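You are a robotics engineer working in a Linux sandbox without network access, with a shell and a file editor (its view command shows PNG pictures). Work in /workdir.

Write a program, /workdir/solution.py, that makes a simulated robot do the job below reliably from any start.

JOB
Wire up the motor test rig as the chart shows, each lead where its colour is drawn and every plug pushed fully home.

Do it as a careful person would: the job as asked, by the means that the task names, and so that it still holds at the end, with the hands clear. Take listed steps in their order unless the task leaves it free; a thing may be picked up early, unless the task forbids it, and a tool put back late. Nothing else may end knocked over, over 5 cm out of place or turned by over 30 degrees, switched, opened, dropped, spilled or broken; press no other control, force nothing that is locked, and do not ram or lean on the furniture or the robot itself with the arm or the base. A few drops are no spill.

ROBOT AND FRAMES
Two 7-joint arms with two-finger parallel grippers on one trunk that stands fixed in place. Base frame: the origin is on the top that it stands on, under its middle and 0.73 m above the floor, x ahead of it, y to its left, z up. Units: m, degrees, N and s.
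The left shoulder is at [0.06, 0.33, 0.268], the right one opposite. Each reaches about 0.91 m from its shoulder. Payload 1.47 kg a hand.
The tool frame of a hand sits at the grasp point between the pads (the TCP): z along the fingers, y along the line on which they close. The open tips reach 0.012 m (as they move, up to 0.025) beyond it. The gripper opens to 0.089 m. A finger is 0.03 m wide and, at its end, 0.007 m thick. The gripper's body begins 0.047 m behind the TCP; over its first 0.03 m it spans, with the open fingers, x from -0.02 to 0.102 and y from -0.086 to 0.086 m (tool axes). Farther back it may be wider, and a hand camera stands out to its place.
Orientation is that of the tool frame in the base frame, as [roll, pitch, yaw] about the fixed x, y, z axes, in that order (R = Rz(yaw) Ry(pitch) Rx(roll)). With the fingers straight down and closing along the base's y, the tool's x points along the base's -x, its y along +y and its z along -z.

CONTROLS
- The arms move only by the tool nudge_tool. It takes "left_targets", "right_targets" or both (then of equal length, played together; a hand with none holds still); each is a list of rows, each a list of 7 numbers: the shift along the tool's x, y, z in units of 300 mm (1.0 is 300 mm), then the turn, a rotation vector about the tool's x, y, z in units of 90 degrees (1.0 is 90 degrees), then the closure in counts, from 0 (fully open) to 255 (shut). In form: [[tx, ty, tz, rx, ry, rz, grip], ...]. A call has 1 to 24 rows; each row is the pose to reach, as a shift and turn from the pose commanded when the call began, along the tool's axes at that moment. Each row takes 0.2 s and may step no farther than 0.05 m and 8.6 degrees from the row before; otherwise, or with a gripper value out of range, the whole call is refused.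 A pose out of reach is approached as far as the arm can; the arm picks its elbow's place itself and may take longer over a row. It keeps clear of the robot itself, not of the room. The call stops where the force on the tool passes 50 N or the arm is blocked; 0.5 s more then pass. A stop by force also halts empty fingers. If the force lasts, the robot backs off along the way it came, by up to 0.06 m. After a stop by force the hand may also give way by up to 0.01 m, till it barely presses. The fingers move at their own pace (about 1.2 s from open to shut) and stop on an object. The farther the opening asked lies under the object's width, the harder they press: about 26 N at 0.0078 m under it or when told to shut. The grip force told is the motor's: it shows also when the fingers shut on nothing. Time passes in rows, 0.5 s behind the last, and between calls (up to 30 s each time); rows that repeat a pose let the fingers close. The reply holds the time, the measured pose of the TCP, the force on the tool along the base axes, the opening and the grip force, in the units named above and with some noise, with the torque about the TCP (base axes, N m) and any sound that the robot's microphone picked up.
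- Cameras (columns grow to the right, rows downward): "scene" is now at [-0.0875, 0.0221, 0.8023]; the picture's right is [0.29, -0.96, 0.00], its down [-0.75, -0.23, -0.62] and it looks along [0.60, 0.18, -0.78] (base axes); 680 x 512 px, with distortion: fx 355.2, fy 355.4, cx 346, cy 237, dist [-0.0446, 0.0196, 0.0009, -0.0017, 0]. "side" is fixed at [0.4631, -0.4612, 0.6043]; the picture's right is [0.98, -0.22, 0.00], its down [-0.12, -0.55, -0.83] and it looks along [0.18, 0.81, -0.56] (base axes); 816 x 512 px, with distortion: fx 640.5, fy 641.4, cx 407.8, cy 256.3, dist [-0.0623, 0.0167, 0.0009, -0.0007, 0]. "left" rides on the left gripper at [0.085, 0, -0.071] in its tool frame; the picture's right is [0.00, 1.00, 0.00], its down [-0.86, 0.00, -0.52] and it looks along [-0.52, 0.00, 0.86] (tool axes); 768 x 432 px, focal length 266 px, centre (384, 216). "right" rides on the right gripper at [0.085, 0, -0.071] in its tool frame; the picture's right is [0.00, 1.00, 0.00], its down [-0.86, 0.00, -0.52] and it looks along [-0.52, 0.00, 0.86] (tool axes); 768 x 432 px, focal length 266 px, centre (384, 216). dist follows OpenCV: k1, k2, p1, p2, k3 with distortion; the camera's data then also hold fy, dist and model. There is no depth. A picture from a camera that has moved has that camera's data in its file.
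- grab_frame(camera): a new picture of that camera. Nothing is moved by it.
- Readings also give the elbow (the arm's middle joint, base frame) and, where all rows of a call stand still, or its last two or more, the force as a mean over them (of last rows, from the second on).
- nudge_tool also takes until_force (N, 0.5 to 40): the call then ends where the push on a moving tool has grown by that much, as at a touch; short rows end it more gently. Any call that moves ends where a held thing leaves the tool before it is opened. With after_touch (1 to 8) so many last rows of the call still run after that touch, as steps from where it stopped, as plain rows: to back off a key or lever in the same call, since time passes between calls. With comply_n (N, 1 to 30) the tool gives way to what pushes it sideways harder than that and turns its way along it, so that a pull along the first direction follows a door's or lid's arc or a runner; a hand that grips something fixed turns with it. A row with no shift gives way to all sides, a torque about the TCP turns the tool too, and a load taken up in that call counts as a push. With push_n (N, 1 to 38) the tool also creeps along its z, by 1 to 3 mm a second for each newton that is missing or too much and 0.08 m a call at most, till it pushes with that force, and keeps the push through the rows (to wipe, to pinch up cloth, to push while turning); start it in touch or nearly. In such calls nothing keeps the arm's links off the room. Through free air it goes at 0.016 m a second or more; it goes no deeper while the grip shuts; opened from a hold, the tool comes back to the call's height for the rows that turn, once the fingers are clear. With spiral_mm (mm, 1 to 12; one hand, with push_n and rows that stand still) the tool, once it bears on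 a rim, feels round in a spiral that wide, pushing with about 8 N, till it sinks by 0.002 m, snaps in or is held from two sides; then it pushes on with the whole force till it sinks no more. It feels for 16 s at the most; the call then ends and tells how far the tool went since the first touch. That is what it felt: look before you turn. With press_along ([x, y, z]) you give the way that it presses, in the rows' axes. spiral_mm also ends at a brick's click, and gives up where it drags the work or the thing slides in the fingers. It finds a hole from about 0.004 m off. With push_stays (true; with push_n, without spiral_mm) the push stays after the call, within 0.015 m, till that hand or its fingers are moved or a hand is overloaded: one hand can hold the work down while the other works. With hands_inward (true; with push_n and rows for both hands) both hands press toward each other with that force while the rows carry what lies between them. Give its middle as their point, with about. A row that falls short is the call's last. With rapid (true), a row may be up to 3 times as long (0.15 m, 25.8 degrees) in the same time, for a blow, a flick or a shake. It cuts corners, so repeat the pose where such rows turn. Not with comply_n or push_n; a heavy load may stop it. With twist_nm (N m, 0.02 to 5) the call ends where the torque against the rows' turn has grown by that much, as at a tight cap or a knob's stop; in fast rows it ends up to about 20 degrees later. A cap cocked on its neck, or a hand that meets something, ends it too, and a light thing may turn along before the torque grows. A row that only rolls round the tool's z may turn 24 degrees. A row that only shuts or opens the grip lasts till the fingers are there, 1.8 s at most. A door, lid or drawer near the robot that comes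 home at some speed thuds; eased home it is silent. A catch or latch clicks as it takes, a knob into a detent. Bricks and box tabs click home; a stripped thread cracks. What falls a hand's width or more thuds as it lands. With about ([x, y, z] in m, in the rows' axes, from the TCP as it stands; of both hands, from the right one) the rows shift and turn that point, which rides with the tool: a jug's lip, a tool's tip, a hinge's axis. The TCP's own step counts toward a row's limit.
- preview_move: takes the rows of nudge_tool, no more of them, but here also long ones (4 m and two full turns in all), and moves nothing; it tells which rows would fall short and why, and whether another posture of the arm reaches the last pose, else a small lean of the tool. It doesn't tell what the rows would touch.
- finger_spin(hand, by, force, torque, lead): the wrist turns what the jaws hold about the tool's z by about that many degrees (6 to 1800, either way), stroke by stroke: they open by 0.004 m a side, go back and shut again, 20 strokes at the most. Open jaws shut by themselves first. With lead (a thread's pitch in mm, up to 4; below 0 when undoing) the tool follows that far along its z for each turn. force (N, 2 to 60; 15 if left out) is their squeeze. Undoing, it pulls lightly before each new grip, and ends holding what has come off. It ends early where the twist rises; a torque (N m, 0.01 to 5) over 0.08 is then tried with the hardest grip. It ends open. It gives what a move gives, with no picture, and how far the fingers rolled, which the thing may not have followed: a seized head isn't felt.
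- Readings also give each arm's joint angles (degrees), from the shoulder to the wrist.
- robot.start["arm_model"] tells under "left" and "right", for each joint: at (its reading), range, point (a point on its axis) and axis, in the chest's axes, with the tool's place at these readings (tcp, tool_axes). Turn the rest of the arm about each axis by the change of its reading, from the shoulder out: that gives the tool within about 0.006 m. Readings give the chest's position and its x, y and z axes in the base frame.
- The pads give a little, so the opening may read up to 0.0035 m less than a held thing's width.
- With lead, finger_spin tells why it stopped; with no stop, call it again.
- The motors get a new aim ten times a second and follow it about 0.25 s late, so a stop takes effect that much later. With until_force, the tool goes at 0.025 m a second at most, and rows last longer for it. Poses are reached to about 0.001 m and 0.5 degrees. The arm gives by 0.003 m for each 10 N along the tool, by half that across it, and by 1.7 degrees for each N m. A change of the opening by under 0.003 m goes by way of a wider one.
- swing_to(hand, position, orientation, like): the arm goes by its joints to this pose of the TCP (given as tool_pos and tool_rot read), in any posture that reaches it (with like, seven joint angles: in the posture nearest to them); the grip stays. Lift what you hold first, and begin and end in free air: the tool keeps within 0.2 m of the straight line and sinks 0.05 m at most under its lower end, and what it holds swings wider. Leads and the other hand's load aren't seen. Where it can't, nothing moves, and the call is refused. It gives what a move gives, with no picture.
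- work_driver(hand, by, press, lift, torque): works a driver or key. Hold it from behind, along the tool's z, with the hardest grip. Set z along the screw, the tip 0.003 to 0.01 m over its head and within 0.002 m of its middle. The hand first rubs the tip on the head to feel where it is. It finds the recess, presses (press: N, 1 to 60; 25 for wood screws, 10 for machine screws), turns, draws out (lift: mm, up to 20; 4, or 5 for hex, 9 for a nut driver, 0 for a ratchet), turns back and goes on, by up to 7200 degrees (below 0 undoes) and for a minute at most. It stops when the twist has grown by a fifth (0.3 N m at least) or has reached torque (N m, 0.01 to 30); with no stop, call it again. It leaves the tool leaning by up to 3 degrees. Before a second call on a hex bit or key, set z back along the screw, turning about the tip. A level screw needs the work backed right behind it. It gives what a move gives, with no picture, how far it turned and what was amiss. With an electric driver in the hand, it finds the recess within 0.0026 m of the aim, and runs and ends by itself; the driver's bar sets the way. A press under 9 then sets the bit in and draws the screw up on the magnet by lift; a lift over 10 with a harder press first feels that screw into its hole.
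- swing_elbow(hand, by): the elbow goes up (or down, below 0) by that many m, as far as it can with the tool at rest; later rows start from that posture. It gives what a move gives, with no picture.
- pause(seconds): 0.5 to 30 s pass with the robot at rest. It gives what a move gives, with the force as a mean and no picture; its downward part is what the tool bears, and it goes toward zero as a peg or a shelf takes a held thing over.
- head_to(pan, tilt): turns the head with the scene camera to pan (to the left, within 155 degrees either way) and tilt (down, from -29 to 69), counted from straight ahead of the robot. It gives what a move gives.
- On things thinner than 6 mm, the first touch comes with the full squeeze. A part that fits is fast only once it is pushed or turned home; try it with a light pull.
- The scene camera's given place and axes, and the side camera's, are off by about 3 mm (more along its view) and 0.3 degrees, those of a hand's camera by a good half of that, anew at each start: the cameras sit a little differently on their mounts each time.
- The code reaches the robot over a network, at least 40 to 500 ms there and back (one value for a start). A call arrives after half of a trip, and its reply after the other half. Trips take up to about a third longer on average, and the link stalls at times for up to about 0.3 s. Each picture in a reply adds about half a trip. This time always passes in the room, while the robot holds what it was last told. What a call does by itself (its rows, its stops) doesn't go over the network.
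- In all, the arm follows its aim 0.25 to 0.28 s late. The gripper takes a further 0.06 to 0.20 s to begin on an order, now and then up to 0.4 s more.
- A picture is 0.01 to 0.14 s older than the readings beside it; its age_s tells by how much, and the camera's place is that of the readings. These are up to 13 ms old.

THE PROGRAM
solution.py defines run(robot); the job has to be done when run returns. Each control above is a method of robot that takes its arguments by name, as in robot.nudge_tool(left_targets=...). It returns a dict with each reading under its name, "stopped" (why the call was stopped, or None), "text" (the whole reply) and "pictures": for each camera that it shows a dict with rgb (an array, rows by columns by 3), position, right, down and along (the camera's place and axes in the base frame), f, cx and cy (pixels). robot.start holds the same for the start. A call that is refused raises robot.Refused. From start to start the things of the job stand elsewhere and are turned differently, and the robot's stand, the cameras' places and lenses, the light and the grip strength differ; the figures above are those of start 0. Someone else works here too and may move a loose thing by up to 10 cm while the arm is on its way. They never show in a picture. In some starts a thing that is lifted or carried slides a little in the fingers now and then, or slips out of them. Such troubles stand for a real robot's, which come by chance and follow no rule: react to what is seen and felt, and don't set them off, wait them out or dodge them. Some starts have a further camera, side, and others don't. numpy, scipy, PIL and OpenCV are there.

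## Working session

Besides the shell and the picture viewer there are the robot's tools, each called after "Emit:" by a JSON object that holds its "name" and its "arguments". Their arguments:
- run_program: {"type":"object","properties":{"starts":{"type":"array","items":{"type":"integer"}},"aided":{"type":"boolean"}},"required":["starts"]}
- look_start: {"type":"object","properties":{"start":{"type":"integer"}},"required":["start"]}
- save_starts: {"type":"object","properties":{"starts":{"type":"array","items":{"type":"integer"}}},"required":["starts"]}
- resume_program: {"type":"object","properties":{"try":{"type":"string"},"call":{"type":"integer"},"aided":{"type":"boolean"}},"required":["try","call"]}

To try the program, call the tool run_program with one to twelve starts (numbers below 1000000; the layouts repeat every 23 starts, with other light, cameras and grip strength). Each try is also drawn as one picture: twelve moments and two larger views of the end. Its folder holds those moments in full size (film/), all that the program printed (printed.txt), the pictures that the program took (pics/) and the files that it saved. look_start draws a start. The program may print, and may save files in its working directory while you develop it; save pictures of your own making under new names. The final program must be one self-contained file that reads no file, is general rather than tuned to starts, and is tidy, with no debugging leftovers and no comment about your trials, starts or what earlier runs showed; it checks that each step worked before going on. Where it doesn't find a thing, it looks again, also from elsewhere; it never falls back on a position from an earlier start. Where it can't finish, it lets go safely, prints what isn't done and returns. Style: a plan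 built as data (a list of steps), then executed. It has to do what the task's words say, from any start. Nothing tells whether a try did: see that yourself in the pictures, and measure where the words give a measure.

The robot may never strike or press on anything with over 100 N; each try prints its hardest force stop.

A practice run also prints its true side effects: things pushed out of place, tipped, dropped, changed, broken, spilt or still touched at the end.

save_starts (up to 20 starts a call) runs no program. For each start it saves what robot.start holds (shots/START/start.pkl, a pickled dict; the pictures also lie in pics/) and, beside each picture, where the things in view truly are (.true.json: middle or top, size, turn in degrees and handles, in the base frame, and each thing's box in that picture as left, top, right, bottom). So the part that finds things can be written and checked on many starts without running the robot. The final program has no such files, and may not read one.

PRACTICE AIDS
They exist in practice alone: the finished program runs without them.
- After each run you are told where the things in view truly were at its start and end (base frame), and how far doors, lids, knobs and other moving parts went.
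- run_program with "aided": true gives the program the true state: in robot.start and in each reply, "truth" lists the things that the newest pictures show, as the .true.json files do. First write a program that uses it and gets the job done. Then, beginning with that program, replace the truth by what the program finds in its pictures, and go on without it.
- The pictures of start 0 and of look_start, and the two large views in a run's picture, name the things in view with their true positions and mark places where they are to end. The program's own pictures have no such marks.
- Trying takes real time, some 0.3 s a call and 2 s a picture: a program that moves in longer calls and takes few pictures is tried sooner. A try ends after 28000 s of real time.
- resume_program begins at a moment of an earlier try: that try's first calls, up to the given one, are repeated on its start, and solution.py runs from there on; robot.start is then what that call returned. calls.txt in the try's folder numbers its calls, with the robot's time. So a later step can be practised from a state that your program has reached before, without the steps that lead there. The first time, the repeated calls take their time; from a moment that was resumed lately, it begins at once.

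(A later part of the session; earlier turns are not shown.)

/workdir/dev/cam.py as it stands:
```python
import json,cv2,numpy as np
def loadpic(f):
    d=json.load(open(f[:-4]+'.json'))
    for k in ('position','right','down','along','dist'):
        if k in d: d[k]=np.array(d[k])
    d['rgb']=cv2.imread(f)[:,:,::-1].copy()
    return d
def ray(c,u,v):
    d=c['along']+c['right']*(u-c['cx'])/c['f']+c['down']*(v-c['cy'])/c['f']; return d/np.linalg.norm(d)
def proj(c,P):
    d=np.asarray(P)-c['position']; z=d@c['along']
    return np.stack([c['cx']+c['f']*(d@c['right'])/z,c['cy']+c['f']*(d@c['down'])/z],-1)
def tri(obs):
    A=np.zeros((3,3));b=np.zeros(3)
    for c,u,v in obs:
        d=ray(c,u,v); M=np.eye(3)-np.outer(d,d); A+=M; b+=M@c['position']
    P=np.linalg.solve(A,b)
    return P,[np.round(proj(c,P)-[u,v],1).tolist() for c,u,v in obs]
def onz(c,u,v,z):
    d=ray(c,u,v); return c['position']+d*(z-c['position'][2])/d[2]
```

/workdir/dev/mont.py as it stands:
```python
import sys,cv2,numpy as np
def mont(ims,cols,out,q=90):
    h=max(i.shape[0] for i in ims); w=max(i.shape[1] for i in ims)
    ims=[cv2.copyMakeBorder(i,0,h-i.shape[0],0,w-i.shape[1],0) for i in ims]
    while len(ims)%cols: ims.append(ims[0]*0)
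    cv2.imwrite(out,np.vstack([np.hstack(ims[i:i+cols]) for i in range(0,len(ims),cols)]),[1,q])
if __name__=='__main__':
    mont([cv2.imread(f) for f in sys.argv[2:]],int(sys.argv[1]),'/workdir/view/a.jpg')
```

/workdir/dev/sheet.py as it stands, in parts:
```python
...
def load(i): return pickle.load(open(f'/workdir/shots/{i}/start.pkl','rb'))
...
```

View /workdir/view/a.jpg

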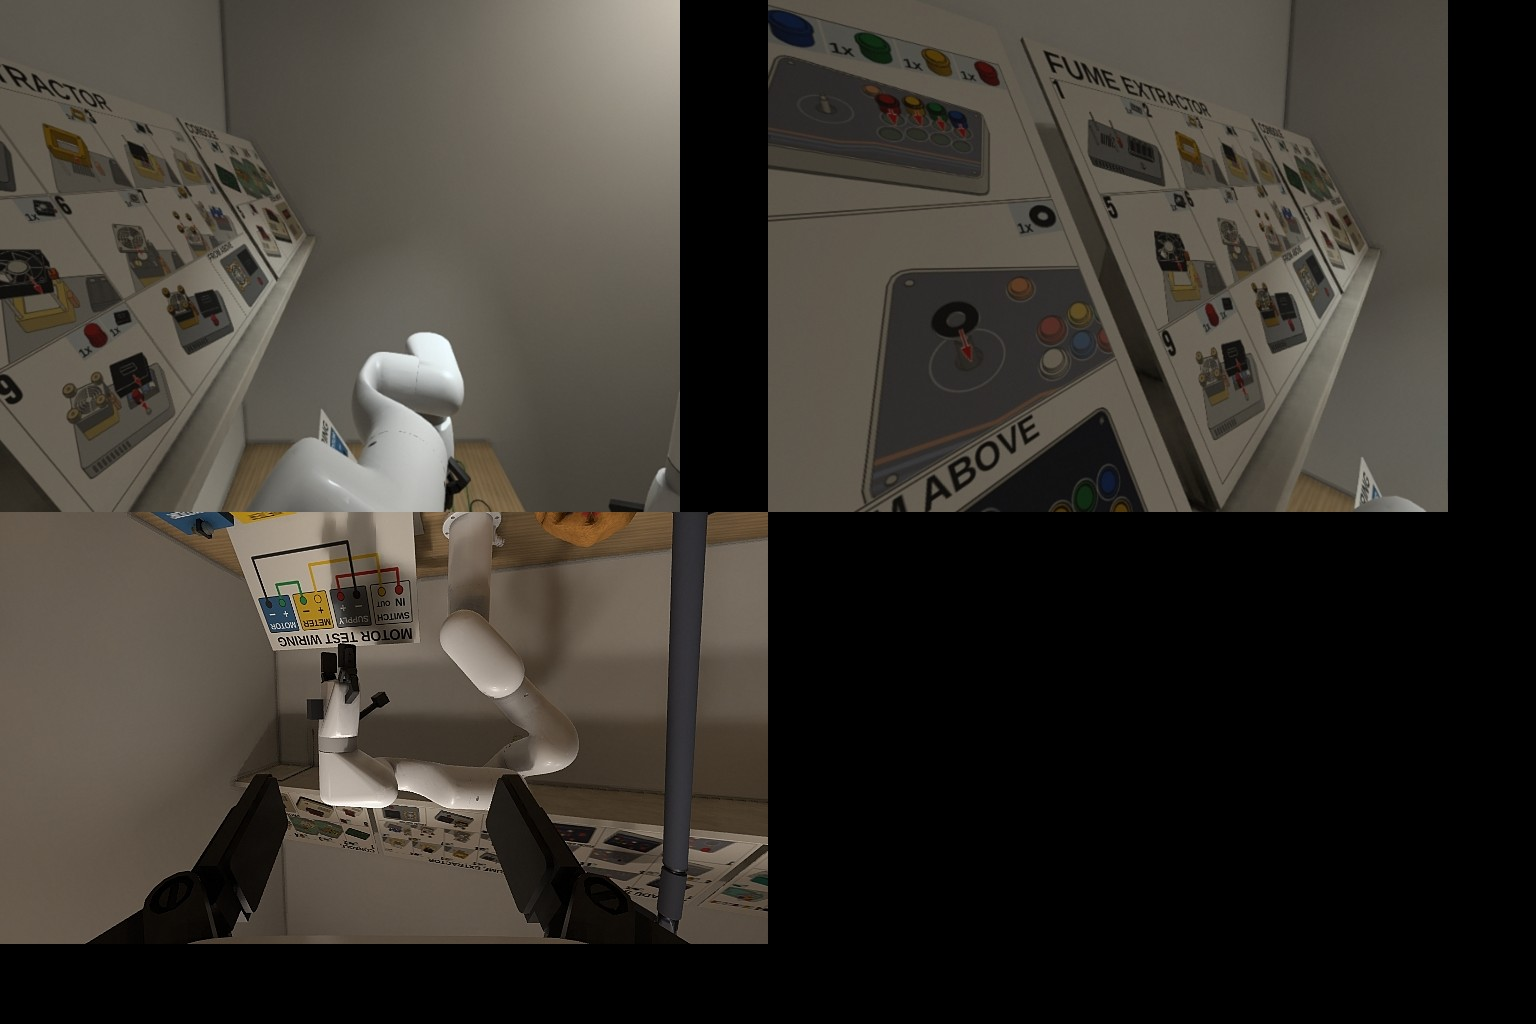

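```bash
cd /workdir; cat >> dev/cam.py <<'E'
def ray(c,u,v):
    if 'dist' in c:
        K=np.array([[c['f'],0,c['cx']],[0,c['fy'],c['cy']],[0,0,1]])
        x,y=cv2.undistortPoints(np.array([[[u,v]]],float),K,c['dist'])[0,0]
    else: x,y=(u-c['cx'])/c['f'],(v-c['cy'])/c['f']
    d=c['along']+c['right']*x+c['down']*y; return d/np.linalg.norm(d)
E
python3 - <<'E'
import sys,pickle; sys.path.insert(0,'dev')
from cam import *
a=loadpic('runs/006_start0/pics/002_scene.png'); b=loadpic('runs/006_start0/pics/004_scene.png'); c=loadpic('runs/006_start0/pics/007_right.png')
U=np.array([1,1,0])/2**.5; N=np.array([1,-1,0])/2**.5
def plane(c,p,q):
    n=np.cross(ray(c,*p),ray(c,*q)); n/=np.linalg.norm(n); return n,n@c['position']
p,_=tri([(a,316,236),(c,233,271)]); print(p,p@U,p@N,_)
n1,d1=plane(a,(316,236),(178,511)); n2,d2=plane(c,(233,271),(767,322))
d=np.cross(n1,n2); d/=np.linalg.norm(d); print('dir',d)
for u in (0,0.3,0.6):
    P=np.linalg.solve([n1,n2,U],[d1,d2,u]); print(P,P@N)
n1,d1=plane(a,(316,240),(208,511)); n2,d2=plane(c,(233,270),(767,314))
for u in (0,0.3,0.6):
    P=np.linalg.solve([n1,n2,U],[d1,d2,u]); print('lower',P,P@N)
print('shoulder n',np.array([.06,.33,0])@N,np.array([.06,.33,0])@U)
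s=loadpic('runs/004_start0/pics/013_left.png')
print('table edge',[ (round(onz(s,u,v,0)@U,3),round(onz(s,u,v,0)@N,3)) for u,v in ((100,39),(700,41))])
s=loadpic('runs/004_start0/pics/006_left.png')
print('table end',[ (round(onz(s,u,v,0)@U,3),round(onz(s,u,v,0)@N,3)) for u,v in ((2,4),(205,340))], 'back',onz(s,700,380,0)@N)
for i in range(23):
    s=pickle.load(open(f'shots/{i}/start.pkl','rb')); print(i,s['left_joint angles'],s['left_elbow'],np.round(np.array(s['left_tool_pos'])@np.array([U,N,[0,0,1]]).T,3))
E
```

```text
[0.56123354 0.85085507 0.68401503] 0.9984974348299941 -0.20479335004519963 [[-1.1, 1.7], [-0.9, 1.7]]
dir [0.71029896 0.70387958 0.00537839]
[-0.14948934  0.14948934  0.67340168] -0.21140984547665145
[0.06360563 0.36065844 0.67501523] -0.2100480563778454
[0.27670059 0.57182754 0.67662879] -0.20868626727903938
lower [-0.14090222  0.14090222  0.65532182] -0.19926583410570092
lower [0.07040916 0.35385491 0.6609223 ] -0.20042641613800105
lower [0.28172054 0.5668076  0.66652278] -0.2015869981703013
shoulder n -0.19091883092036782 0.2757716446627535
table edge [(np.float64(0.848), np.float64(0.354)), (np.float64(0.274), np.float64(0.352))]
table end [(np.float64(0.983), np.float64(0.345)), (np.float64(0.967), np.float64(-0.253))] back -0.42920758791079205
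0 [-52.1, -41.3, 33.9, 129.8, 21.7, 86.5, 153.4] [-0.0158, 0.1822, 0.5172] [0.512 0.018 0.321]
1 [-57.8, -56.9, 28.9, 146.6, 23.9, 87.1, 137.6] [-0.0346, 0.1289, 0.465] [ 0.486 -0.066  0.273]
2 [-50.5, -20.7, 21.3, 129.7, 7.9, 69.9, 146.8] [0.0374, 0.2692, 0.563] [ 0.633 -0.069  0.267]
3 [-47.6, -34.0, 28.1, 126.7, 15.3, 84.2, 154.7] [-0.0046, 0.2209, 0.5377] [0.544 0.002 0.33 ]
4 [-59.9, -22.1, 34.6, 123.5, 12.8, 75.4, 149.4] [0.0504, 0.2524, 0.5558] [ 0.624 -0.021  0.296]
5 [-69.3, -23.1, 37.6, 120.3, 14.1, 78.7, 143.1] [0.0658, 0.2464, 0.5557] [ 0.639 -0.051  0.314]
6 [-75.3, -17.7, 47.0, 112.3, 13.0, 80.2, 148.1] [0.0838, 0.2669, 0.5575] [ 0.659 -0.016  0.328]
7 [-52.0, -42.1, 19.7, 138.5, 13.2, 82.2, 141.1] [-0.0244, 0.1944, 0.5173] [ 0.54  -0.091  0.3  ]
8 [-94.4, -36.7, 16.3, 123.3, 9.7, 92.2, 99.2] [0.0836, 0.1974, 0.5351] [ 0.543 -0.311  0.376]
9 [-67.8, -18.2, 44.5, 116.3, 13.0, 77.2, 152.3] [0.0719, 0.2648, 0.5555] [0.641 0.008 0.309]
10 [-45.3, -36.3, 25.1, 128.1, 14.6, 85.7, 154.2] [-0.0217, 0.218, 0.5328] [ 0.534 -0.01   0.335]
11 [-46.0, -38.4, 22.1, 129.5, 13.5, 86.9, 151.0] [-0.0272, 0.2138, 0.5288] [ 0.533 -0.035  0.338]
12 [-86.0, -25.8, 45.6, 118.9, 18.4, 80.2, 133.4] [0.0883, 0.2346, 0.5485] [ 0.656 -0.088  0.316]
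13 [-59.4, -37.4, 24.2, 127.9, 14.5, 87.1, 139.5] [0.0064, 0.2011, 0.5332] [ 0.565 -0.083  0.341]
14 [-48.9, -38.8, 26.5, 130.5, 16.3, 85.4, 151.0] [-0.0191, 0.2032, 0.5246] [ 0.532 -0.02   0.326]
15 [-55.1, -32.6, 21.5, 137.0, 11.8, 74.0, 139.9] [0.0075, 0.2264, 0.5395] [ 0.588 -0.099  0.273]
16 [-73.9, -39.7, 38.7, 122.6, 23.6, 90.2, 137.9] [0.0475, 0.1706, 0.5203] [ 0.572 -0.035  0.346]
17 [-53.8, -42.9, 27.7, 125.5, 18.5, 93.7, 148.5] [-0.0166, 0.181, 0.5156] [ 0.512 -0.021  0.363]
18 [-64.4, -27.1, 37.1, 117.5, 16.0, 84.9, 148.1] [0.0453, 0.2311, 0.5458] [ 0.603 -0.012  0.345]
19 [-62.3, -26.6, 27.0, 132.7, 12.4, 71.8, 138.3] [0.0381, 0.2393, 0.554] [ 0.621 -0.101  0.269]
20 [-65.9, -21.1, 37.2, 120.2, 12.9, 77.2, 146.4] [0.0635, 0.2543, 0.556] [ 0.64  -0.036  0.307]
21 [-79.5, -26.5, 43.5, 119.0, 18.1, 81.3, 138.0] [0.0776, 0.2268, 0.5501] [ 0.641 -0.06   0.321]
22 [-52.3, -45.3, 23.5, 129.2, 16.5, 93.5, 145.8] [-0.0311, 0.1788, 0.5071] [ 0.507 -0.049  0.357]
```

```bash
cd /workdir; sed -n 18,28p runs/005_start0/calls.txt; cat > dev/base.py <<'E'
import numpy as np, pickle
from scipy.spatial.transform import Rotation as Rot
np.set_printoptions(suppress=True,linewidth=200)
U=np.array([1,1,0])/2**.5; N=np.array([1,-1,0])/2**.5; Z=np.array([0,0,1.])
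M=np.array([U,N,Z])
def W(u,n,z): return u*U+n*N+z*Z
def toolR(heading, lean=0.0):
    h=np.radians(heading); f=np.array([np.cos(h),np.sin(h),0]); z=np.array([0,0,-1.]); x=-f; y=np.cross(z,x)
    R=np.column_stack([x,y,z])
    return R@Rot.from_rotvec([0,-np.radians(lean),0]).as_matrix()
class Arm:
    def __init__(s,robot,hand,grip=0):
        s.r=robot; s.h=hand; s.last=robot.start; s.grip=grip; s.sync()
    def sync(s): s.cp=s.p; s.cR=s.R
    @property
    def p(s): return np.array(s.last[s.h+'_tool_pos'])
    @property
    def R(s): return Rot.from_euler('xyz',s.last[s.h+'_tool_rot'],degrees=True).as_matrix()
    def rows(s,p,R,step=0.04,astep=7.5):
        d=s.cR.T@(np.asarray(p)-s.cp); w=Rot.from_matrix(s.cR.T@R).as_rotvec(degrees=True)
        n=max(1,int(np.ceil(np.linalg.norm(d)/step)),int(np.ceil(np.linalg.norm(w)/astep)))
        return [list(d*k/n/0.3)+list(w*k/n/90)+[s.grip] for k in range(1,n+1)]
    def report(s,tag):
        l=s.last
        print(tag,'unz',np.round(M@s.p*1000,1),'err',np.round(M@(s.p-s.cp)*1000,1),np.round(Rot.from_matrix(s.cR.T@s.R).as_rotvec(degrees=True),1),'F',np.round(M@l[s.h+'_wrist_force'],1),'op',l[s.h+'_opening'],(l['stopped'] or '')[:200],'t',l['time'],[x for x in l['text'].split('\n') if not x.startswith(('left_','right_','time','chest','head','stop'))])
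    def go(s,p,R=None,step=0.04,astep=7.5,hold=0,**kw):
        if R is None: R=s.cR
        while True:
            rows=s.rows(p,R,step,astep); rows+=[rows[-1]]*hold
            s.last=s.r.nudge_tool(**{s.h+'_targets':rows[:24]},**kw)
            r=np.array(rows[:24][-1]); s.cp=s.cp+s.cR@r[:3]*.3; s.cR=s.cR@Rot.from_rotvec(r[3:6]*90,degrees=True).as_matrix()
            if len(rows)<=24 or s.last['stopped']: break
        s.report('go')
        if s.last['stopped'] or 'push_n' in kw: s.cp=s.p
        return s.last
    def setgrip(s,g):
        s.grip=g
        s.last=s.r.nudge_tool(**{s.h+'_targets':[[0,0,0,0,0,0,g]]})
        s.report('grip')
    def swing(s,p,R,like=None):
        kw={} if like is None else dict(like=like)
        s.last=s.r.swing_to(hand=s.h,position=list(map(float,p)),orientation=list(Rot.from_matrix(R).as_euler('xyz',degrees=True)),**kw)
        s.cp=np.array(p); s.cR=R; s.report('swing')
E
cat dev/base.py > solution.py; cat >> solution.py <<'E'
def run(robot):
    L=Arm(robot,'left',255); Rr=Arm(robot,'right')
    def shot(c='left'):
        r=robot.grab_frame(camera=c)
    R=toolR(135.2)
    u0,n0,z0=0.4742,0.1145+0.033,0.0405+0.0223
    L.go(W(u0,n0+0.03,0.10),R)
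    L.go(W(u0,n0+0.008,z0),R,step=0.02)
    L.go(W(u0,n0+0.008,z0),R,hold=3)
    for d in ([1,0,0],[2,0,0],[1,0,0],[0,0,0],[0,0,1],[0,0,2],[0,0,1],[0,0,0]):
        L.go(W(u0,n0+0.008,z0)+W(*d)/1000,R)
    shot()
    for k in range(4,-18,-2):
        L.go(W(u0,n0+k/1000,z0),R,hold=2)
        if k in (2,-6): shot()
        if (M@L.last['left_wrist_force'])[1]>22: break
    shot()
E
```

```text
18 28.5 s grab_frame
19 30.0 s nudge_tool
20 30.1 s grab_frame
21 31.2 s nudge_tool
22 31.3 s grab_frame
23 35.0 s nudge_tool
24 35.2 s grab_frame
25 40.0 s swing_to
26 41.6 s nudge_tool
27 41.8 s grab_frame
28 41.9 s grab_frame
```

Emit:
{"name": "resume_program", "arguments": {"try": "runs/005_start0", "call": 23}}

```text
start 0: the program ran to its end; ended at 60 s after 26 calls; force stops 0; side effects: rig black plug a is still touched; picture: runs/007_start0/film.png
truly, at the start (base frame, m): red test lead middle [0.423, 0.081, 0.005]; red test plug middle [0.536, 0.098, 0.006], turned 176.0 degrees; red test plug middle [0.525, 0.139, 0.006], turned -154.0 degrees; yellow test lead middle [0.427, 0.08, 0.004]; yellow test plug middle [0.483, 0.181, 0.006], turned 73.0 degrees; yellow test plug middle [0.444, 0.195, 0.006], turned -176.0 degrees; green test lead middle [0.719, 0.436, 0.002]; green test plug middle [0.619, 0.345, 0.006], turned 50.0 degrees; green test plug middle [0.596, 0.38, 0.006], turned 33.0 degrees; black test lead middle [0.638, 0.324, 0.002]; black test plug middle [0.561, 0.225, 0.006], turned 84.0 degrees; black test plug middle [0.524, 0.245, 0.006], turned 44.0 degrees; wiring chart middle [0.337, 0.504, 0.133], turned 46.0 degrees
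truly, at the end (base frame, m): red test lead middle [0.423, 0.081, 0.005]; red test plug middle [0.536, 0.098, 0.006], turned 149.0 degrees; red test plug middle [0.525, 0.139, 0.006], turned -154.0 degrees; yellow test lead middle [0.427, 0.08, 0.004]; yellow test plug middle [0.483, 0.181, 0.006], turned 73.0 degrees; yellow test plug middle [0.444, 0.195, 0.006], turned -176.0 degrees; green test lead middle [0.719, 0.436, 0.002]; green test plug middle [0.619, 0.345, 0.006], turned 50.0 degrees; green test plug middle [0.596, 0.38, 0.006], turned 33.0 degrees; black test lead middle [0.556, 0.157, 0.012]; black test plug middle [0.427, 0.244, 0.042], turned 172.0 degrees; black test plug middle [0.519, 0.252, 0.006], turned 79.0 degrees; wiring chart middle [0.337, 0.504, 0.133], turned 46.0 degrees
 z of: [190.0, -200.0]"]
go unz [473.9 156.8  63.6] err [-0.3  1.3 -0.2] [ 0.  -0.1 -0. ] F [ 0.4  0.5 -1.1] op 0.0112  t 43.3 ["left joints allow a turn about the tool's z of: [190.0, -200.0]"]
go unz [474.5 155.8  64.5] err [ 0.3  0.3 -0.3] [ 0.  -0.1 -0. ] F [-0.1  0.4 -1. ] op 0.0112  t 44.2 ["left joints allow a turn about the tool's z of: [190.0, -200.0]"]
go unz [474.4 155.9  64.4] err [0.2 0.4 0.6] [ 0.  -0.1 -0. ] F [-0.6  0.1  0.6] op 0.0112  t 45.0 ["left joints allow a turn about the tool's z of: [190.0, -200.0]"]
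go unz [474.3 156.   63. ] err [0.1 0.5 0.2] [ 0.  -0.1 -0. ] F [ 0.  -0.3 -0.9] op 0.0112  t 45.9 ["left joints allow a turn about the tool's z of: [190.0, -200.0]"]
go unz [474.  152.5  63. ] err [-0.2  1.   0.2] [ 0.  -0.1 -0. ] F [-0.6 -0.3  0.1] op 0.0112  t 47.3 ["left joints allow a turn about the tool's z of: [190.0, -200.0]"]
go unz [474.3 150.5  61.9] err [ 0.1  1.  -0.9] [ 0.  -0.1 -0. ] F [-0.6 -0.1  0.1] op 0.0112  t 48.5 ["left joints allow a turn about the tool's z of: [190.0, -200.0]"]
go unz [474.2 148.5  62.9] err [-0.   1.   0.1] [ 0.  -0.1 -0. ] F [-0.1  0.2  0. ] op 0.0112  t 50.0 ["left joints allow a turn about the tool's z of: [190.0, -200.0]"]
go unz [474.7 146.6  63.5] err [0.5 1.1 0.7] [0.1 0.  0.1] F [1.2 1.8 1.1] op 0.0112  t 51.2 ["left joints allow a turn about the tool's z of: [190.0, -200.0]"]
go unz [474.9 145.1  63.6] err [0.7 1.6 0.8] [ 0.1 -0.1  0.1] F [1.4 2.7 2.3] op 0.0112  t 52.5 ["left joints allow a turn about the tool's z of: [150.0, -200.0]"]
go unz [474.8 143.8  63.8] err [0.6 2.3 1. ] [0.1 0.  0.1] F [1.1 3.  2. ] op 0.0112  t 53.7 ["left joints allow a turn about the tool's z of: [190.0, -200.0]"]
go unz [475.  141.5  63.8] err [0.8 2.  1. ] [0.1 0.  0.1] F [1.3 2.4 2.2] op 0.0112  t 55.1 ["left joints allow a turn about the tool's z of: [190.0, -200.0]"]
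go unz [474.8 139.6  64.2] err [0.6 2.1 1.4] [0.2 0.  0.1] F [2.  2.8 1.5] op 0.0112  t 56.4 ["left joints allow a turn about the tool's z of: [190.0, -200.0]"]
go unz [475.  138.3  64.3] err [0.8 2.8 1.5] [0.1 0.3 0.2] F [2.1 5.7 1.2] op 0.0112  t 57.6 ["left joints allow a turn about the tool's z of: [140.0, -200.0]"]
go unz [475.  138.   64.3] err [0.8 4.5 1.5] [0.2 0.3 0.2] F [1.5 6.4 2.2] op 0.0112  t 58.9 ["left joints allow a turn about the tool's z of: [140.0, -200.0]"]
go unz [474.9 137.   64.3] err [0.7 5.5 1.5] [0.3 0.5 0.3] F [2.1 8.8 1. ] op 0.0112  t 60.1 ["left joints allow a turn about the tool's z of: [140.0, -200.0]"]
```

```bash
cd /workdir; tail -3 runs/007_start0/calls.txt; sed -i "s/'head','stop'))/'head','stop','left joints allow','right joints allow'))/" dev/base.py; cat dev/base.py > solution.py; cat >> solution.py <<'E'
def run(robot):
    L=Arm(robot,'left',255)
    def shot(c='left'):
        r=robot.grab_frame(camera=c)
    R=toolR(135.2)
    u0,n0,z0=0.4742,0.1145+0.033,0.0405+0.0223
    L.cp=W(u0,n0-.016,z0); L.cR=R
    for k in range(-18,-34,-2):
        L.go(W(u0,n0+k/1000,z0),R,hold=2)
        if (M@L.last['left_wrist_force'])[1]>22: break
    shot()
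    for k in np.arange(k+3,-10,2.):
        L.go(W(u0,n0+k/1000,z0),R,hold=2)
    shot()
E
```

```text
47 58.9 s nudge_tool
48 60.1 s nudge_tool
49 60.2 s grab_frame
```

Emit:
{"name": "resume_program", "arguments": {"try": "runs/007_start0", "call": 48}}

```text
start 0: the program ran to its end; ended at 78 s after 16 calls; force stops 0; side effects: rig black plug a is still touched; picture: runs/008_start0/film.png
truly, at the start (base frame, m): red test lead middle [0.423, 0.081, 0.005]; red test plug middle [0.536, 0.098, 0.006], turned 176.0 degrees; red test plug middle [0.525, 0.139, 0.006], turned -154.0 degrees; yellow test lead middle [0.427, 0.08, 0.004]; yellow test plug middle [0.483, 0.181, 0.006], turned 73.0 degrees; yellow test plug middle [0.444, 0.195, 0.006], turned -176.0 degrees; green test lead middle [0.719, 0.436, 0.002]; green test plug middle [0.619, 0.345, 0.006], turned 50.0 degrees; green test plug middle [0.596, 0.38, 0.006], turned 33.0 degrees; black test lead middle [0.638, 0.324, 0.002]; black test plug middle [0.561, 0.225, 0.006], turned 84.0 degrees; black test plug middle [0.524, 0.245, 0.006], turned 44.0 degrees; wiring chart middle [0.337, 0.504, 0.133], turned 46.0 degrees
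truly, at the end (base frame, m): red test lead middle [0.423, 0.081, 0.005]; red test plug middle [0.536, 0.098, 0.006], turned -85.0 degrees; red test plug middle [0.525, 0.139, 0.006], turned -154.0 degrees; yellow test lead middle [0.427, 0.08, 0.004]; yellow test plug middle [0.483, 0.181, 0.006], turned 73.0 degrees; yellow test plug middle [0.444, 0.195, 0.006], turned -176.0 degrees; green test lead middle [0.719, 0.436, 0.002]; green test plug middle [0.619, 0.345, 0.006], turned 50.0 degrees; green test plug middle [0.596, 0.38, 0.006], turned 33.0 degrees; black test lead middle [0.555, 0.159, 0.012]; black test plug middle [0.424, 0.247, 0.042], turned -40.0 degrees; black test plug middle [0.519, 0.252, 0.006], turned 79.0 degrees; wiring chart middle [0.337, 0.504, 0.133], turned 46.0 degrees
go unz [474.8 134.5  64. ] err [0.6 5.  1.2] [0.3 0.5 0.3] F [2.9 8.4 0.8] op 0.0112  t 61.3 []
go unz [474.8 132.6  64.2] err [0.6 5.1 1.4] [0.3 0.5 0.2] F [2.9 8.8 0.9] op 0.0112  t 62.6 ['heard: snap']
go unz [474.8 132.4  64.3] err [0.6 6.9 1.5] [0.3 0.7 0.3] F [-0.  11.6  0.2] op 0.0112  t 63.8 []
go unz [474.8 132.4  64.4] err [0.6 8.9 1.6] [0.4 0.9 0.3] F [ 1.6 13.9 -1.8] op 0.0112  t 65.0 []
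go unz [474.7 132.2  64.6] err [ 0.5 10.7  1.8] [0.4 1.3 0.5] F [ 1.2 18.6 -3.5] op 0.0112  t 66.3 []
go unz [474.8 132.   64.8] err [ 0.6 12.5  2. ] [0.5 1.7 0.5] F [ 0.6 24.  -6.3] op 0.0112  t 67.5 []
go unz [474.9 132.1  64.7] err [0.7 9.6 1.9] [0.4 1.4 0.5] F [ 2.  19.  -4.9] op 0.0112  t 69.0 []
go unz [474.9 132.2  64.5] err [0.7 7.7 1.7] [0.4 1.  0.4] F [ 1.7 14.8 -2.5] op 0.0112  t 70.2 []
go unz [475.  132.4  64.3] err [0.8 5.9 1.5] [0.3 0.6 0.3] F [ 1.4 10.2 -0.3] op 0.0112  t 71.4 []
go unz [475.  132.4  64.3] err [0.8 3.9 1.5] [0.3 0.5 0.2] F [ 3.6  9.4 -0.3] op 0.0112  t 72.7 []
go unz [474.8 132.7  64.2] err [0.6 2.2 1.4] [0.2 0.3 0.2] F [3.6 5.3 0. ] op 0.0112  t 73.9 []
go unz [475.  132.9  64. ] err [0.8 0.4 1.2] [ 0.2 -0.1  0.1] F [3.6 0.8 1.8] op 0.0112  t 75.1 []
go unz [475.  133.   63.9] err [ 0.8 -1.5  1.1] [ 0.1 -0.4  0. ] F [ 1.8 -1.8  2.9] op 0.0112  t 76.4 []
go unz [475.1 132.9  63.6] err [ 0.9 -3.6  0.8] [-0.  -0.8 -0.1] F [ 2.5 -6.6  5.6] op 0.0112  t 77.6 []
```

```bash
cd /workdir
cat dev/base.py > solution.py; cat >> solution.py <<'E'
def run(robot):
    import builtins; log=open('log.txt','w'); global print
    print=lambda *a: builtins.print(*a,file=log,flush=True)
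    L=Arm(robot,'left',0); Rr=Arm(robot,'right')
    def shot(c='left'):
        r=robot.grab_frame(camera=c); print('J',L.last['left_joint angles'],L.last['left_elbow'])
    Rr.go([0.42,-0.22,0.33])
    L.go([0.47,0.36,0.31],toolR(330))
    L.go([0.50,0.30,0.30],toolR(230))
    L.go([0.52,0.26,0.28],toolR(135,-10)); shot()
    L.go(W(0.58,0.10,0.20),toolR(135,50)); shot()
    L.go(W(0.68,0.17,0.14),toolR(135,25)); shot()
    L.go(W(0.76,0.15,0.12),toolR(175,0)); shot()
    L.go(W(0.62,0.16,0.13),toolR(100,0)); shot()
    L.go(W(0.48,0.17,0.14),toolR(135,25)); shot()
    L.go(W(0.52,0.16,0.13),toolR(170,0)); shot()
    L.go(W(0.38,0.15,0.12),toolR(95,0)); shot()
    L.go(W(0.50,0.15,0.20),toolR(135,-20)); shot()
    L.go(W(0.66,0.15,0.20),toolR(135,-20)); shot()
E
```

```text
(no output)
```

Emit:
{"name": "run_program", "arguments": {"starts": [0,3,8,14,17,22]}}

```text
start 0: the program ran to its end; ended at 32 s after 23 calls; force stops 0; side effects: none; picture: runs/009_start0/film.png
truly, at the start (base frame, m): red test lead middle [0.423, 0.081, 0.005]; red test plug middle [0.536, 0.098, 0.006], turned 176.0 degrees; red test plug middle [0.525, 0.139, 0.006], turned -154.0 degrees; yellow test lead middle [0.427, 0.08, 0.004]; yellow test plug middle [0.483, 0.181, 0.006], turned 73.0 degrees; yellow test plug middle [0.444, 0.195, 0.006], turned -176.0 degrees; green test lead middle [0.719, 0.436, 0.002]; green test plug middle [0.619, 0.345, 0.006], turned 50.0 degrees; green test plug middle [0.596, 0.38, 0.006], turned 33.0 degrees; black test lead middle [0.638, 0.324, 0.002]; black test plug middle [0.561, 0.225, 0.006], turned 84.0 degrees; black test plug middle [0.524, 0.245, 0.006], turned 44.0 degrees; wiring chart middle [0.337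, 0.504, 0.133], turned 46.0 degrees
truly, at the end (base frame, m): red test lead middle [0.423, 0.081, 0.005]; red test plug middle [0.536, 0.098, 0.006], turned 176.0 degrees; red test plug middle [0.525, 0.139, 0.006], turned -154.0 degrees; yellow test lead middle [0.427, 0.08, 0.004]; yellow test plug middle [0.483, 0.181, 0.006], turned 73.0 degrees; yellow test plug middle [0.444, 0.195, 0.006], turned -176.0 degrees; green test lead middle [0.719, 0.436, 0.002]; green test plug middle [0.619, 0.345, 0.006], turned 50.0 degrees; green test plug middle [0.596, 0.38, 0.006], turned 33.0 degrees; black test lead middle [0.638, 0.324, 0.002]; black test plug middle [0.561, 0.225, 0.006], turned 84.0 degrees; black test plug middle [0.524, 0.245, 0.006], turned 44.0 degrees; wiring chart middle [0.337, 0.504, 0.133], turned 46.0 degrees

start 3: the program ran to its end; ended at 32 s after 23 calls; force stops 0; side effects: none; picture: runs/009_start3/film.png
truly, at the start (base frame, m): red test lead middle [0.473, 0.137, 0.003]; red test plug middle [0.59, 0.153, 0.006], turned -114.0 degrees; red test plug middle [0.576, 0.185, 0.006], turned -53.0 degrees; yellow test lead middle [0.451, 0.187, 0.003]; yellow test plug middle [0.543, 0.259, 0.006], turned -53.0 degrees; yellow test plug middle [0.51, 0.284, 0.006], turned -76.0 degrees; green test lead middle [0.72, 0.509, 0.002]; green test plug middle [0.658, 0.393, 0.006], turned 68.0 degrees; green test plug middle [0.621, 0.413, 0.006], turned 60.0 degrees; black test lead middle [0.775, 0.323, 0.002]; black test plug middle [0.684, 0.222, 0.006], turned 51.0 degrees; black test plug middle [0.658, 0.254, 0.006], turned 38.0 degrees; wiring chart middle [0.314, 0.489, 0.133], turned 37.0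 degrees
truly, at the end (base frame, m): red test lead middle [0.473, 0.137, 0.003]; red test plug middle [0.59, 0.153, 0.006], turned -114.0 degrees; red test plug middle [0.576, 0.185, 0.006], turned -53.0 degrees; yellow test lead middle [0.451, 0.187, 0.003]; yellow test plug middle [0.543, 0.259, 0.006], turned -53.0 degrees; yellow test plug middle [0.51, 0.284, 0.006], turned -76.0 degrees; green test lead middle [0.72, 0.509, 0.002]; green test plug middle [0.658, 0.393, 0.006], turned 68.0 degrees; green test plug middle [0.621, 0.413, 0.006], turned 60.0 degrees; black test lead middle [0.775, 0.323, 0.002]; black test plug middle [0.684, 0.222, 0.006], turned 51.0 degrees; black test plug middle [0.658, 0.254, 0.006], turned 38.0 degrees; wiring chart middle [0.314, 0.489, 0.133], turned 37.0 degrees

start 8: the program ran to its end; ended at 37 s after 23 calls; force stops 0; side effects: none; picture: runs/009_start8/film.png
truly, at the start (base frame, m): red test lead middle [0.465, 0.081, 0.002]; red test plug middle [0.559, 0.149, 0.006], turned -124.0 degrees; red test plug middle [0.529, 0.178, 0.006], turned -166.0 degrees; yellow test lead middle [0.472, 0.207, 0.002]; yellow test plug middle [0.565, 0.276, 0.006], turned -116.0 degrees; yellow test plug middle [0.534, 0.305, 0.006], turned -147.0 degrees; green test lead middle [0.708, 0.438, 0.003]; green test plug middle [0.636, 0.323, 0.006], turned -131.0 degrees; green test plug middle [0.604, 0.35, 0.006], turned 56.0 degrees; black test lead middle [0.686, 0.34, 0.003]; black test plug middle [0.657, 0.207, 0.006], turned 145.0 degrees; black test plug middle [0.618, 0.223, 0.006], turned 147.0 degrees; wiring chart middle [0.351, 0.545, 0.133], turned 47.0 degrees
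truly, at the end (base frame, m): red test lead middle [0.465, 0.081, 0.002]; red test plug middle [0.559, 0.149, 0.006], turned -124.0 degrees; red test plug middle [0.529, 0.178, 0.006], turned -166.0 degrees; yellow test lead middle [0.472, 0.207, 0.002]; yellow test plug middle [0.565, 0.276, 0.006], turned -116.0 degrees; yellow test plug middle [0.534, 0.305, 0.006], turned -147.0 degrees; green test lead middle [0.708, 0.438, 0.003]; green test plug middle [0.636, 0.323, 0.006], turned -131.0 degrees; green test plug middle [0.604, 0.35, 0.006], turned 56.0 degrees; black test lead middle [0.686, 0.34, 0.003]; black test plug middle [0.657, 0.207, 0.006], turned 145.0 degrees; black test plug middle [0.618, 0.223, 0.006], turned 147.0 degrees; wiring chart middle [0.351, 0.545, 0.133], turned 47.0 degrees

start 14: the program ran to its end; ended at 34 s after 23 calls; force stops 0; side effects: none; picture: runs/009_start14/film.png
truly, at the start (base frame, m): red test lead middle [0.417, 0.113, 0.003]; red test plug middle [0.537, 0.123, 0.006], turned -155.0 degrees; red test plug middle [0.518, 0.159, 0.006], turned 11.0 degrees; yellow test lead middle [0.45, 0.198, 0.004]; yellow test plug middle [0.542, 0.267, 0.006], turned -49.0 degrees; yellow test plug middle [0.512, 0.297, 0.006], turned -51.0 degrees; green test lead middle [0.668, 0.337, 0.003]; green test plug middle [0.62, 0.211, 0.006], turned 60.0 degrees; green test plug middle [0.583, 0.232, 0.006], turned 90.0 degrees; black test lead middle [0.767, 0.433, 0.002]; black test plug middle [0.682, 0.327, 0.006], turned 62.0 degrees; black test plug middle [0.654, 0.358, 0.006], turned 60.0 degrees; wiring chart middle [0.329, 0.534, 0.133], turned 61.0 degrees
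truly, at the end (base frame, m): red test lead middle [0.417, 0.113, 0.003]; red test plug middle [0.537, 0.123, 0.006], turned -155.0 degrees; red test plug middle [0.518, 0.159, 0.006], turned 11.0 degrees; yellow test lead middle [0.45, 0.198, 0.004]; yellow test plug middle [0.542, 0.267, 0.006], turned -49.0 degrees; yellow test plug middle [0.512, 0.297, 0.006], turned -51.0 degrees; green test lead middle [0.668, 0.337, 0.003]; green test plug middle [0.62, 0.211, 0.006], turned 60.0 degrees; green test plug middle [0.583, 0.232, 0.006], turned 90.0 degrees; black test lead middle [0.767, 0.433, 0.002]; black test plug middle [0.682, 0.327, 0.006], turned 62.0 degrees; black test plug middle [0.654, 0.358, 0.006], turned 60.0 degrees; wiring chart middle [0.329, 0.534, 0.133], turned 61.0 degrees

start 17: the program ran to its end; ended at 31 s after 23 calls; force stops 0; side effects: none; picture: runs/009_start17/film.png
truly, at the start (base frame, m): red test lead middle [0.415, 0.105, 0.002]; red test plug middle [0.51, 0.172, 0.006], turned -133.0 degrees; red test plug middle [0.479, 0.201, 0.006], turned -176.0 degrees; yellow test lead middle [0.483, 0.174, 0.003]; yellow test plug middle [0.571, 0.247, 0.006], turned -96.0 degrees; yellow test plug middle [0.539, 0.274, 0.006], turned -131.0 degrees; green test lead middle [0.763, 0.418, 0.002]; green test plug middle [0.641, 0.358, 0.006], turned 30.0 degrees; green test plug middle [0.629, 0.398, 0.006], turned 17.0 degrees; black test lead middle [0.751, 0.312, 0.002]; black test plug middle [0.67, 0.203, 0.006], turned 57.0 degrees; black test plug middle [0.64, 0.233, 0.006], turned 44.0 degrees; wiring chart middle [0.403, 0.557, 0.133], turned 43.0 degrees
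truly, at the end (base frame, m): red test lead middle [0.415, 0.105, 0.002]; red test plug middle [0.51, 0.172, 0.006], turned -133.0 degrees; red test plug middle [0.479, 0.201, 0.006], turned -176.0 degrees; yellow test lead middle [0.483, 0.174, 0.003]; yellow test plug middle [0.571, 0.247, 0.006], turned -96.0 degrees; yellow test plug middle [0.539, 0.274, 0.006], turned -131.0 degrees; green test lead middle [0.763, 0.418, 0.002]; green test plug middle [0.641, 0.358, 0.006], turned 30.0 degrees; green test plug middle [0.629, 0.398, 0.006], turned 17.0 degrees; black test lead middle [0.751, 0.312, 0.002]; black test plug middle [0.67, 0.203, 0.006], turned 57.0 degrees; black test plug middle [0.64, 0.233, 0.006], turned 44.0 degrees; wiring chart middle [0.403, 0.557, 0.133], turned 43.0 degrees

start 22: the program ran to its end; ended at 35 s after 23 calls; force stops 0; side effects: none; picture: runs/009_start22/film.png
truly, at the start (base frame, m): red test lead middle [0.529, 0.128, 0.002]; red test plug middle [0.62, 0.2, 0.006], turned -124.0 degrees; red test plug middle [0.589, 0.227, 0.006], turned -164.0 degrees; yellow test lead middle [0.471, 0.14, 0.004]; yellow test plug middle [0.531, 0.239, 0.006], turned 155.0 degrees; yellow test plug middle [0.49, 0.254, 0.006], turned 169.0 degrees; green test lead middle [0.693, 0.437, 0.002]; green test plug middle [0.625, 0.319, 0.006], turned 63.0 degrees; green test plug middle [0.592, 0.346, 0.006], turned 50.0 degrees; black test lead middle [0.785, 0.431, 0.002]; black test plug middle [0.738, 0.304, 0.006], turned 73.0 degrees; black test plug middle [0.701, 0.324, 0.006], turned 60.0 degrees; wiring chart middle [0.369, 0.54, 0.133], turned 47.0 degrees
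truly, at the end (base frame, m): red test lead middle [0.529, 0.128, 0.002]; red test plug middle [0.62, 0.2, 0.006], turned -124.0 degrees; red test plug middle [0.589, 0.227, 0.006], turned -164.0 degrees; yellow test lead middle [0.471, 0.14, 0.004]; yellow test plug middle [0.531, 0.239, 0.006], turned 155.0 degrees; yellow test plug middle [0.49, 0.254, 0.006], turned 169.0 degrees; green test lead middle [0.693, 0.437, 0.002]; green test plug middle [0.625, 0.319, 0.006], turned 63.0 degrees; green test plug middle [0.592, 0.346, 0.006], turned 50.0 degrees; black test lead middle [0.785, 0.431, 0.002]; black test plug middle [0.738, 0.304, 0.006], turned 73.0 degrees; black test plug middle [0.701, 0.324, 0.006], turned 60.0 degrees; wiring chart middle [0.369, 0.54, 0.133], turned 47.0 degrees
```

```bash
cd /workdir; d=$(ls -d runs/*_start8 | tail -1); cat $d/log.txt | cut -c1-170; grep -il "lean\|block" runs/*/log.txt; python3 dev/mont.py 2 $(ls $d/pics/*left.png | grep -v 000_ | sed -n '1,4p;9,10p')
```

```text
go unz [144.1 451.1 329.9] err [ 2.7 -1.4 -0.1] [0. 0. 0.] F [-0.5  0.1  0.3] op 0.0887  t 2.7 []
go unz [586.5  80.  308.6] err [-0.4  2.2 -1.4] [-0.2  0.1 -0.1] F [ 1.2 -0.1  0.5] op 0.0889  t 5.6 []
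go unz [566.8 141.7 299.9] err [ 1.1  0.3 -0.1] [0.3 0.  0.2] F [-0.1 -0.1 -0.3] op 0.0889  t 9.2 []
go unz [552.3 184.1 279.8] err [ 0.8  0.2 -0.2] [-0.   0.1  0.2] F [ 0.6  1.1 -0.1] op 0.0889  t 12.8 []
J [-44.2, -12.2, 46.2, 119.2, 17.7, 63.0, -50.5] [0.0676, 0.2838, 0.5623]
go unz [581.2 100.8 198. ] err [ 1.2  0.8 -2. ] [-0.4  0.1 -0.1] F [-0.9 -0.4 -0.2] op 0.0889  t 15.8 []
J [-20.4, 34.0, 44.0, 90.6, -38.0, 114.1, -15.5] [0.256, 0.3642, 0.4901]
go unz [680.  171.3 140.6] err [-0.   1.3  0.6] [-0.2 -0.1 -0.1] F [ 0.3 -0.8  0.1] op 0.0889  t 18.0 []
J [-27.2, 42.7, 44.9, 81.5, -40.5, 91.8, -21.7] [0.2782, 0.399, 0.4575]
go unz [759.7 150.3 120.5] err [-0.3  0.3  0.5] [ 0.  -0.  -0.1] F [ 0.4 -0.4 -0.3] op 0.0889  t 20.6 []
J [-45.2, 38.1, 44.8, 93.6, -29.9, 60.8, 3.6] [0.2338, 0.4511, 0.4755]
go unz [619.1 160.7 129.7] err [-0.9  0.7 -0.3] [ 0.2 -0.1 -0.1] F [ 0.4  0.6 -0.1] op 0.0889  t 23.8 []
J [-64.2, 29.4, 70.9, 118.8, -34.2, 55.9, -54.8] [0.1732, 0.4528, 0.5165]
go unz [481.3 170.2 137.1] err [ 1.3  0.2 -2.9] [ 0.2 -0.2  0.2] F [ 0.4  0.6 -0.3] op 0.0889  t 26.4 []
J [-32.4, 25.4, 59.9, 112.6, -28.7, 82.1, -4.4] [0.2102, 0.373, 0.5225]
go unz [521.1 160.7 130.7] err [1.1 0.7 0.7] [-0.1 -0.1 -0.1] F [ 0.2 -0.5  0.9] op 0.0889  t 28.9 []
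J [-57.1, 0.6, 67.2, 134.0, -0.6, 45.9, 0.7] [0.1113, 0.3225, 0.563]
go unz [380.5 150.  119.9] err [ 0.5 -0.  -0.1] [ 0.2 -0.2 -0.1] F [ 0.1 -1.2 -0.3] op 0.0889  t 32.1 []
J [-25.7, -19.8, 54.3, 148.3, 22.2, 45.6, -73.9] [0.0147, 0.2627, 0.5554]
go unz [501.3 148.1 199.7] err [ 1.3 -1.9 -0.3] [ 0.1 -0.1 -0.1] F [ 0.4 -0.1  0. ] op 0.0889  t 34.5 []
J [-32.5, -25.0, 37.4, 145.6, 40.1, 45.9, -67.0] [0.0051, 0.2594, 0.5534]
go unz [663.4 148.1 200.4] err [ 3.4 -1.9  0.4] [ 0.1 -0.2  0. ] F [ 0.6  0.1 -0.2] op 0.0889  t 36.5 []
J [-42.1, 3.3, 33.5, 122.7, 20.3, 44.3, -67.2] [0.123, 0.3503, 0.559]
```

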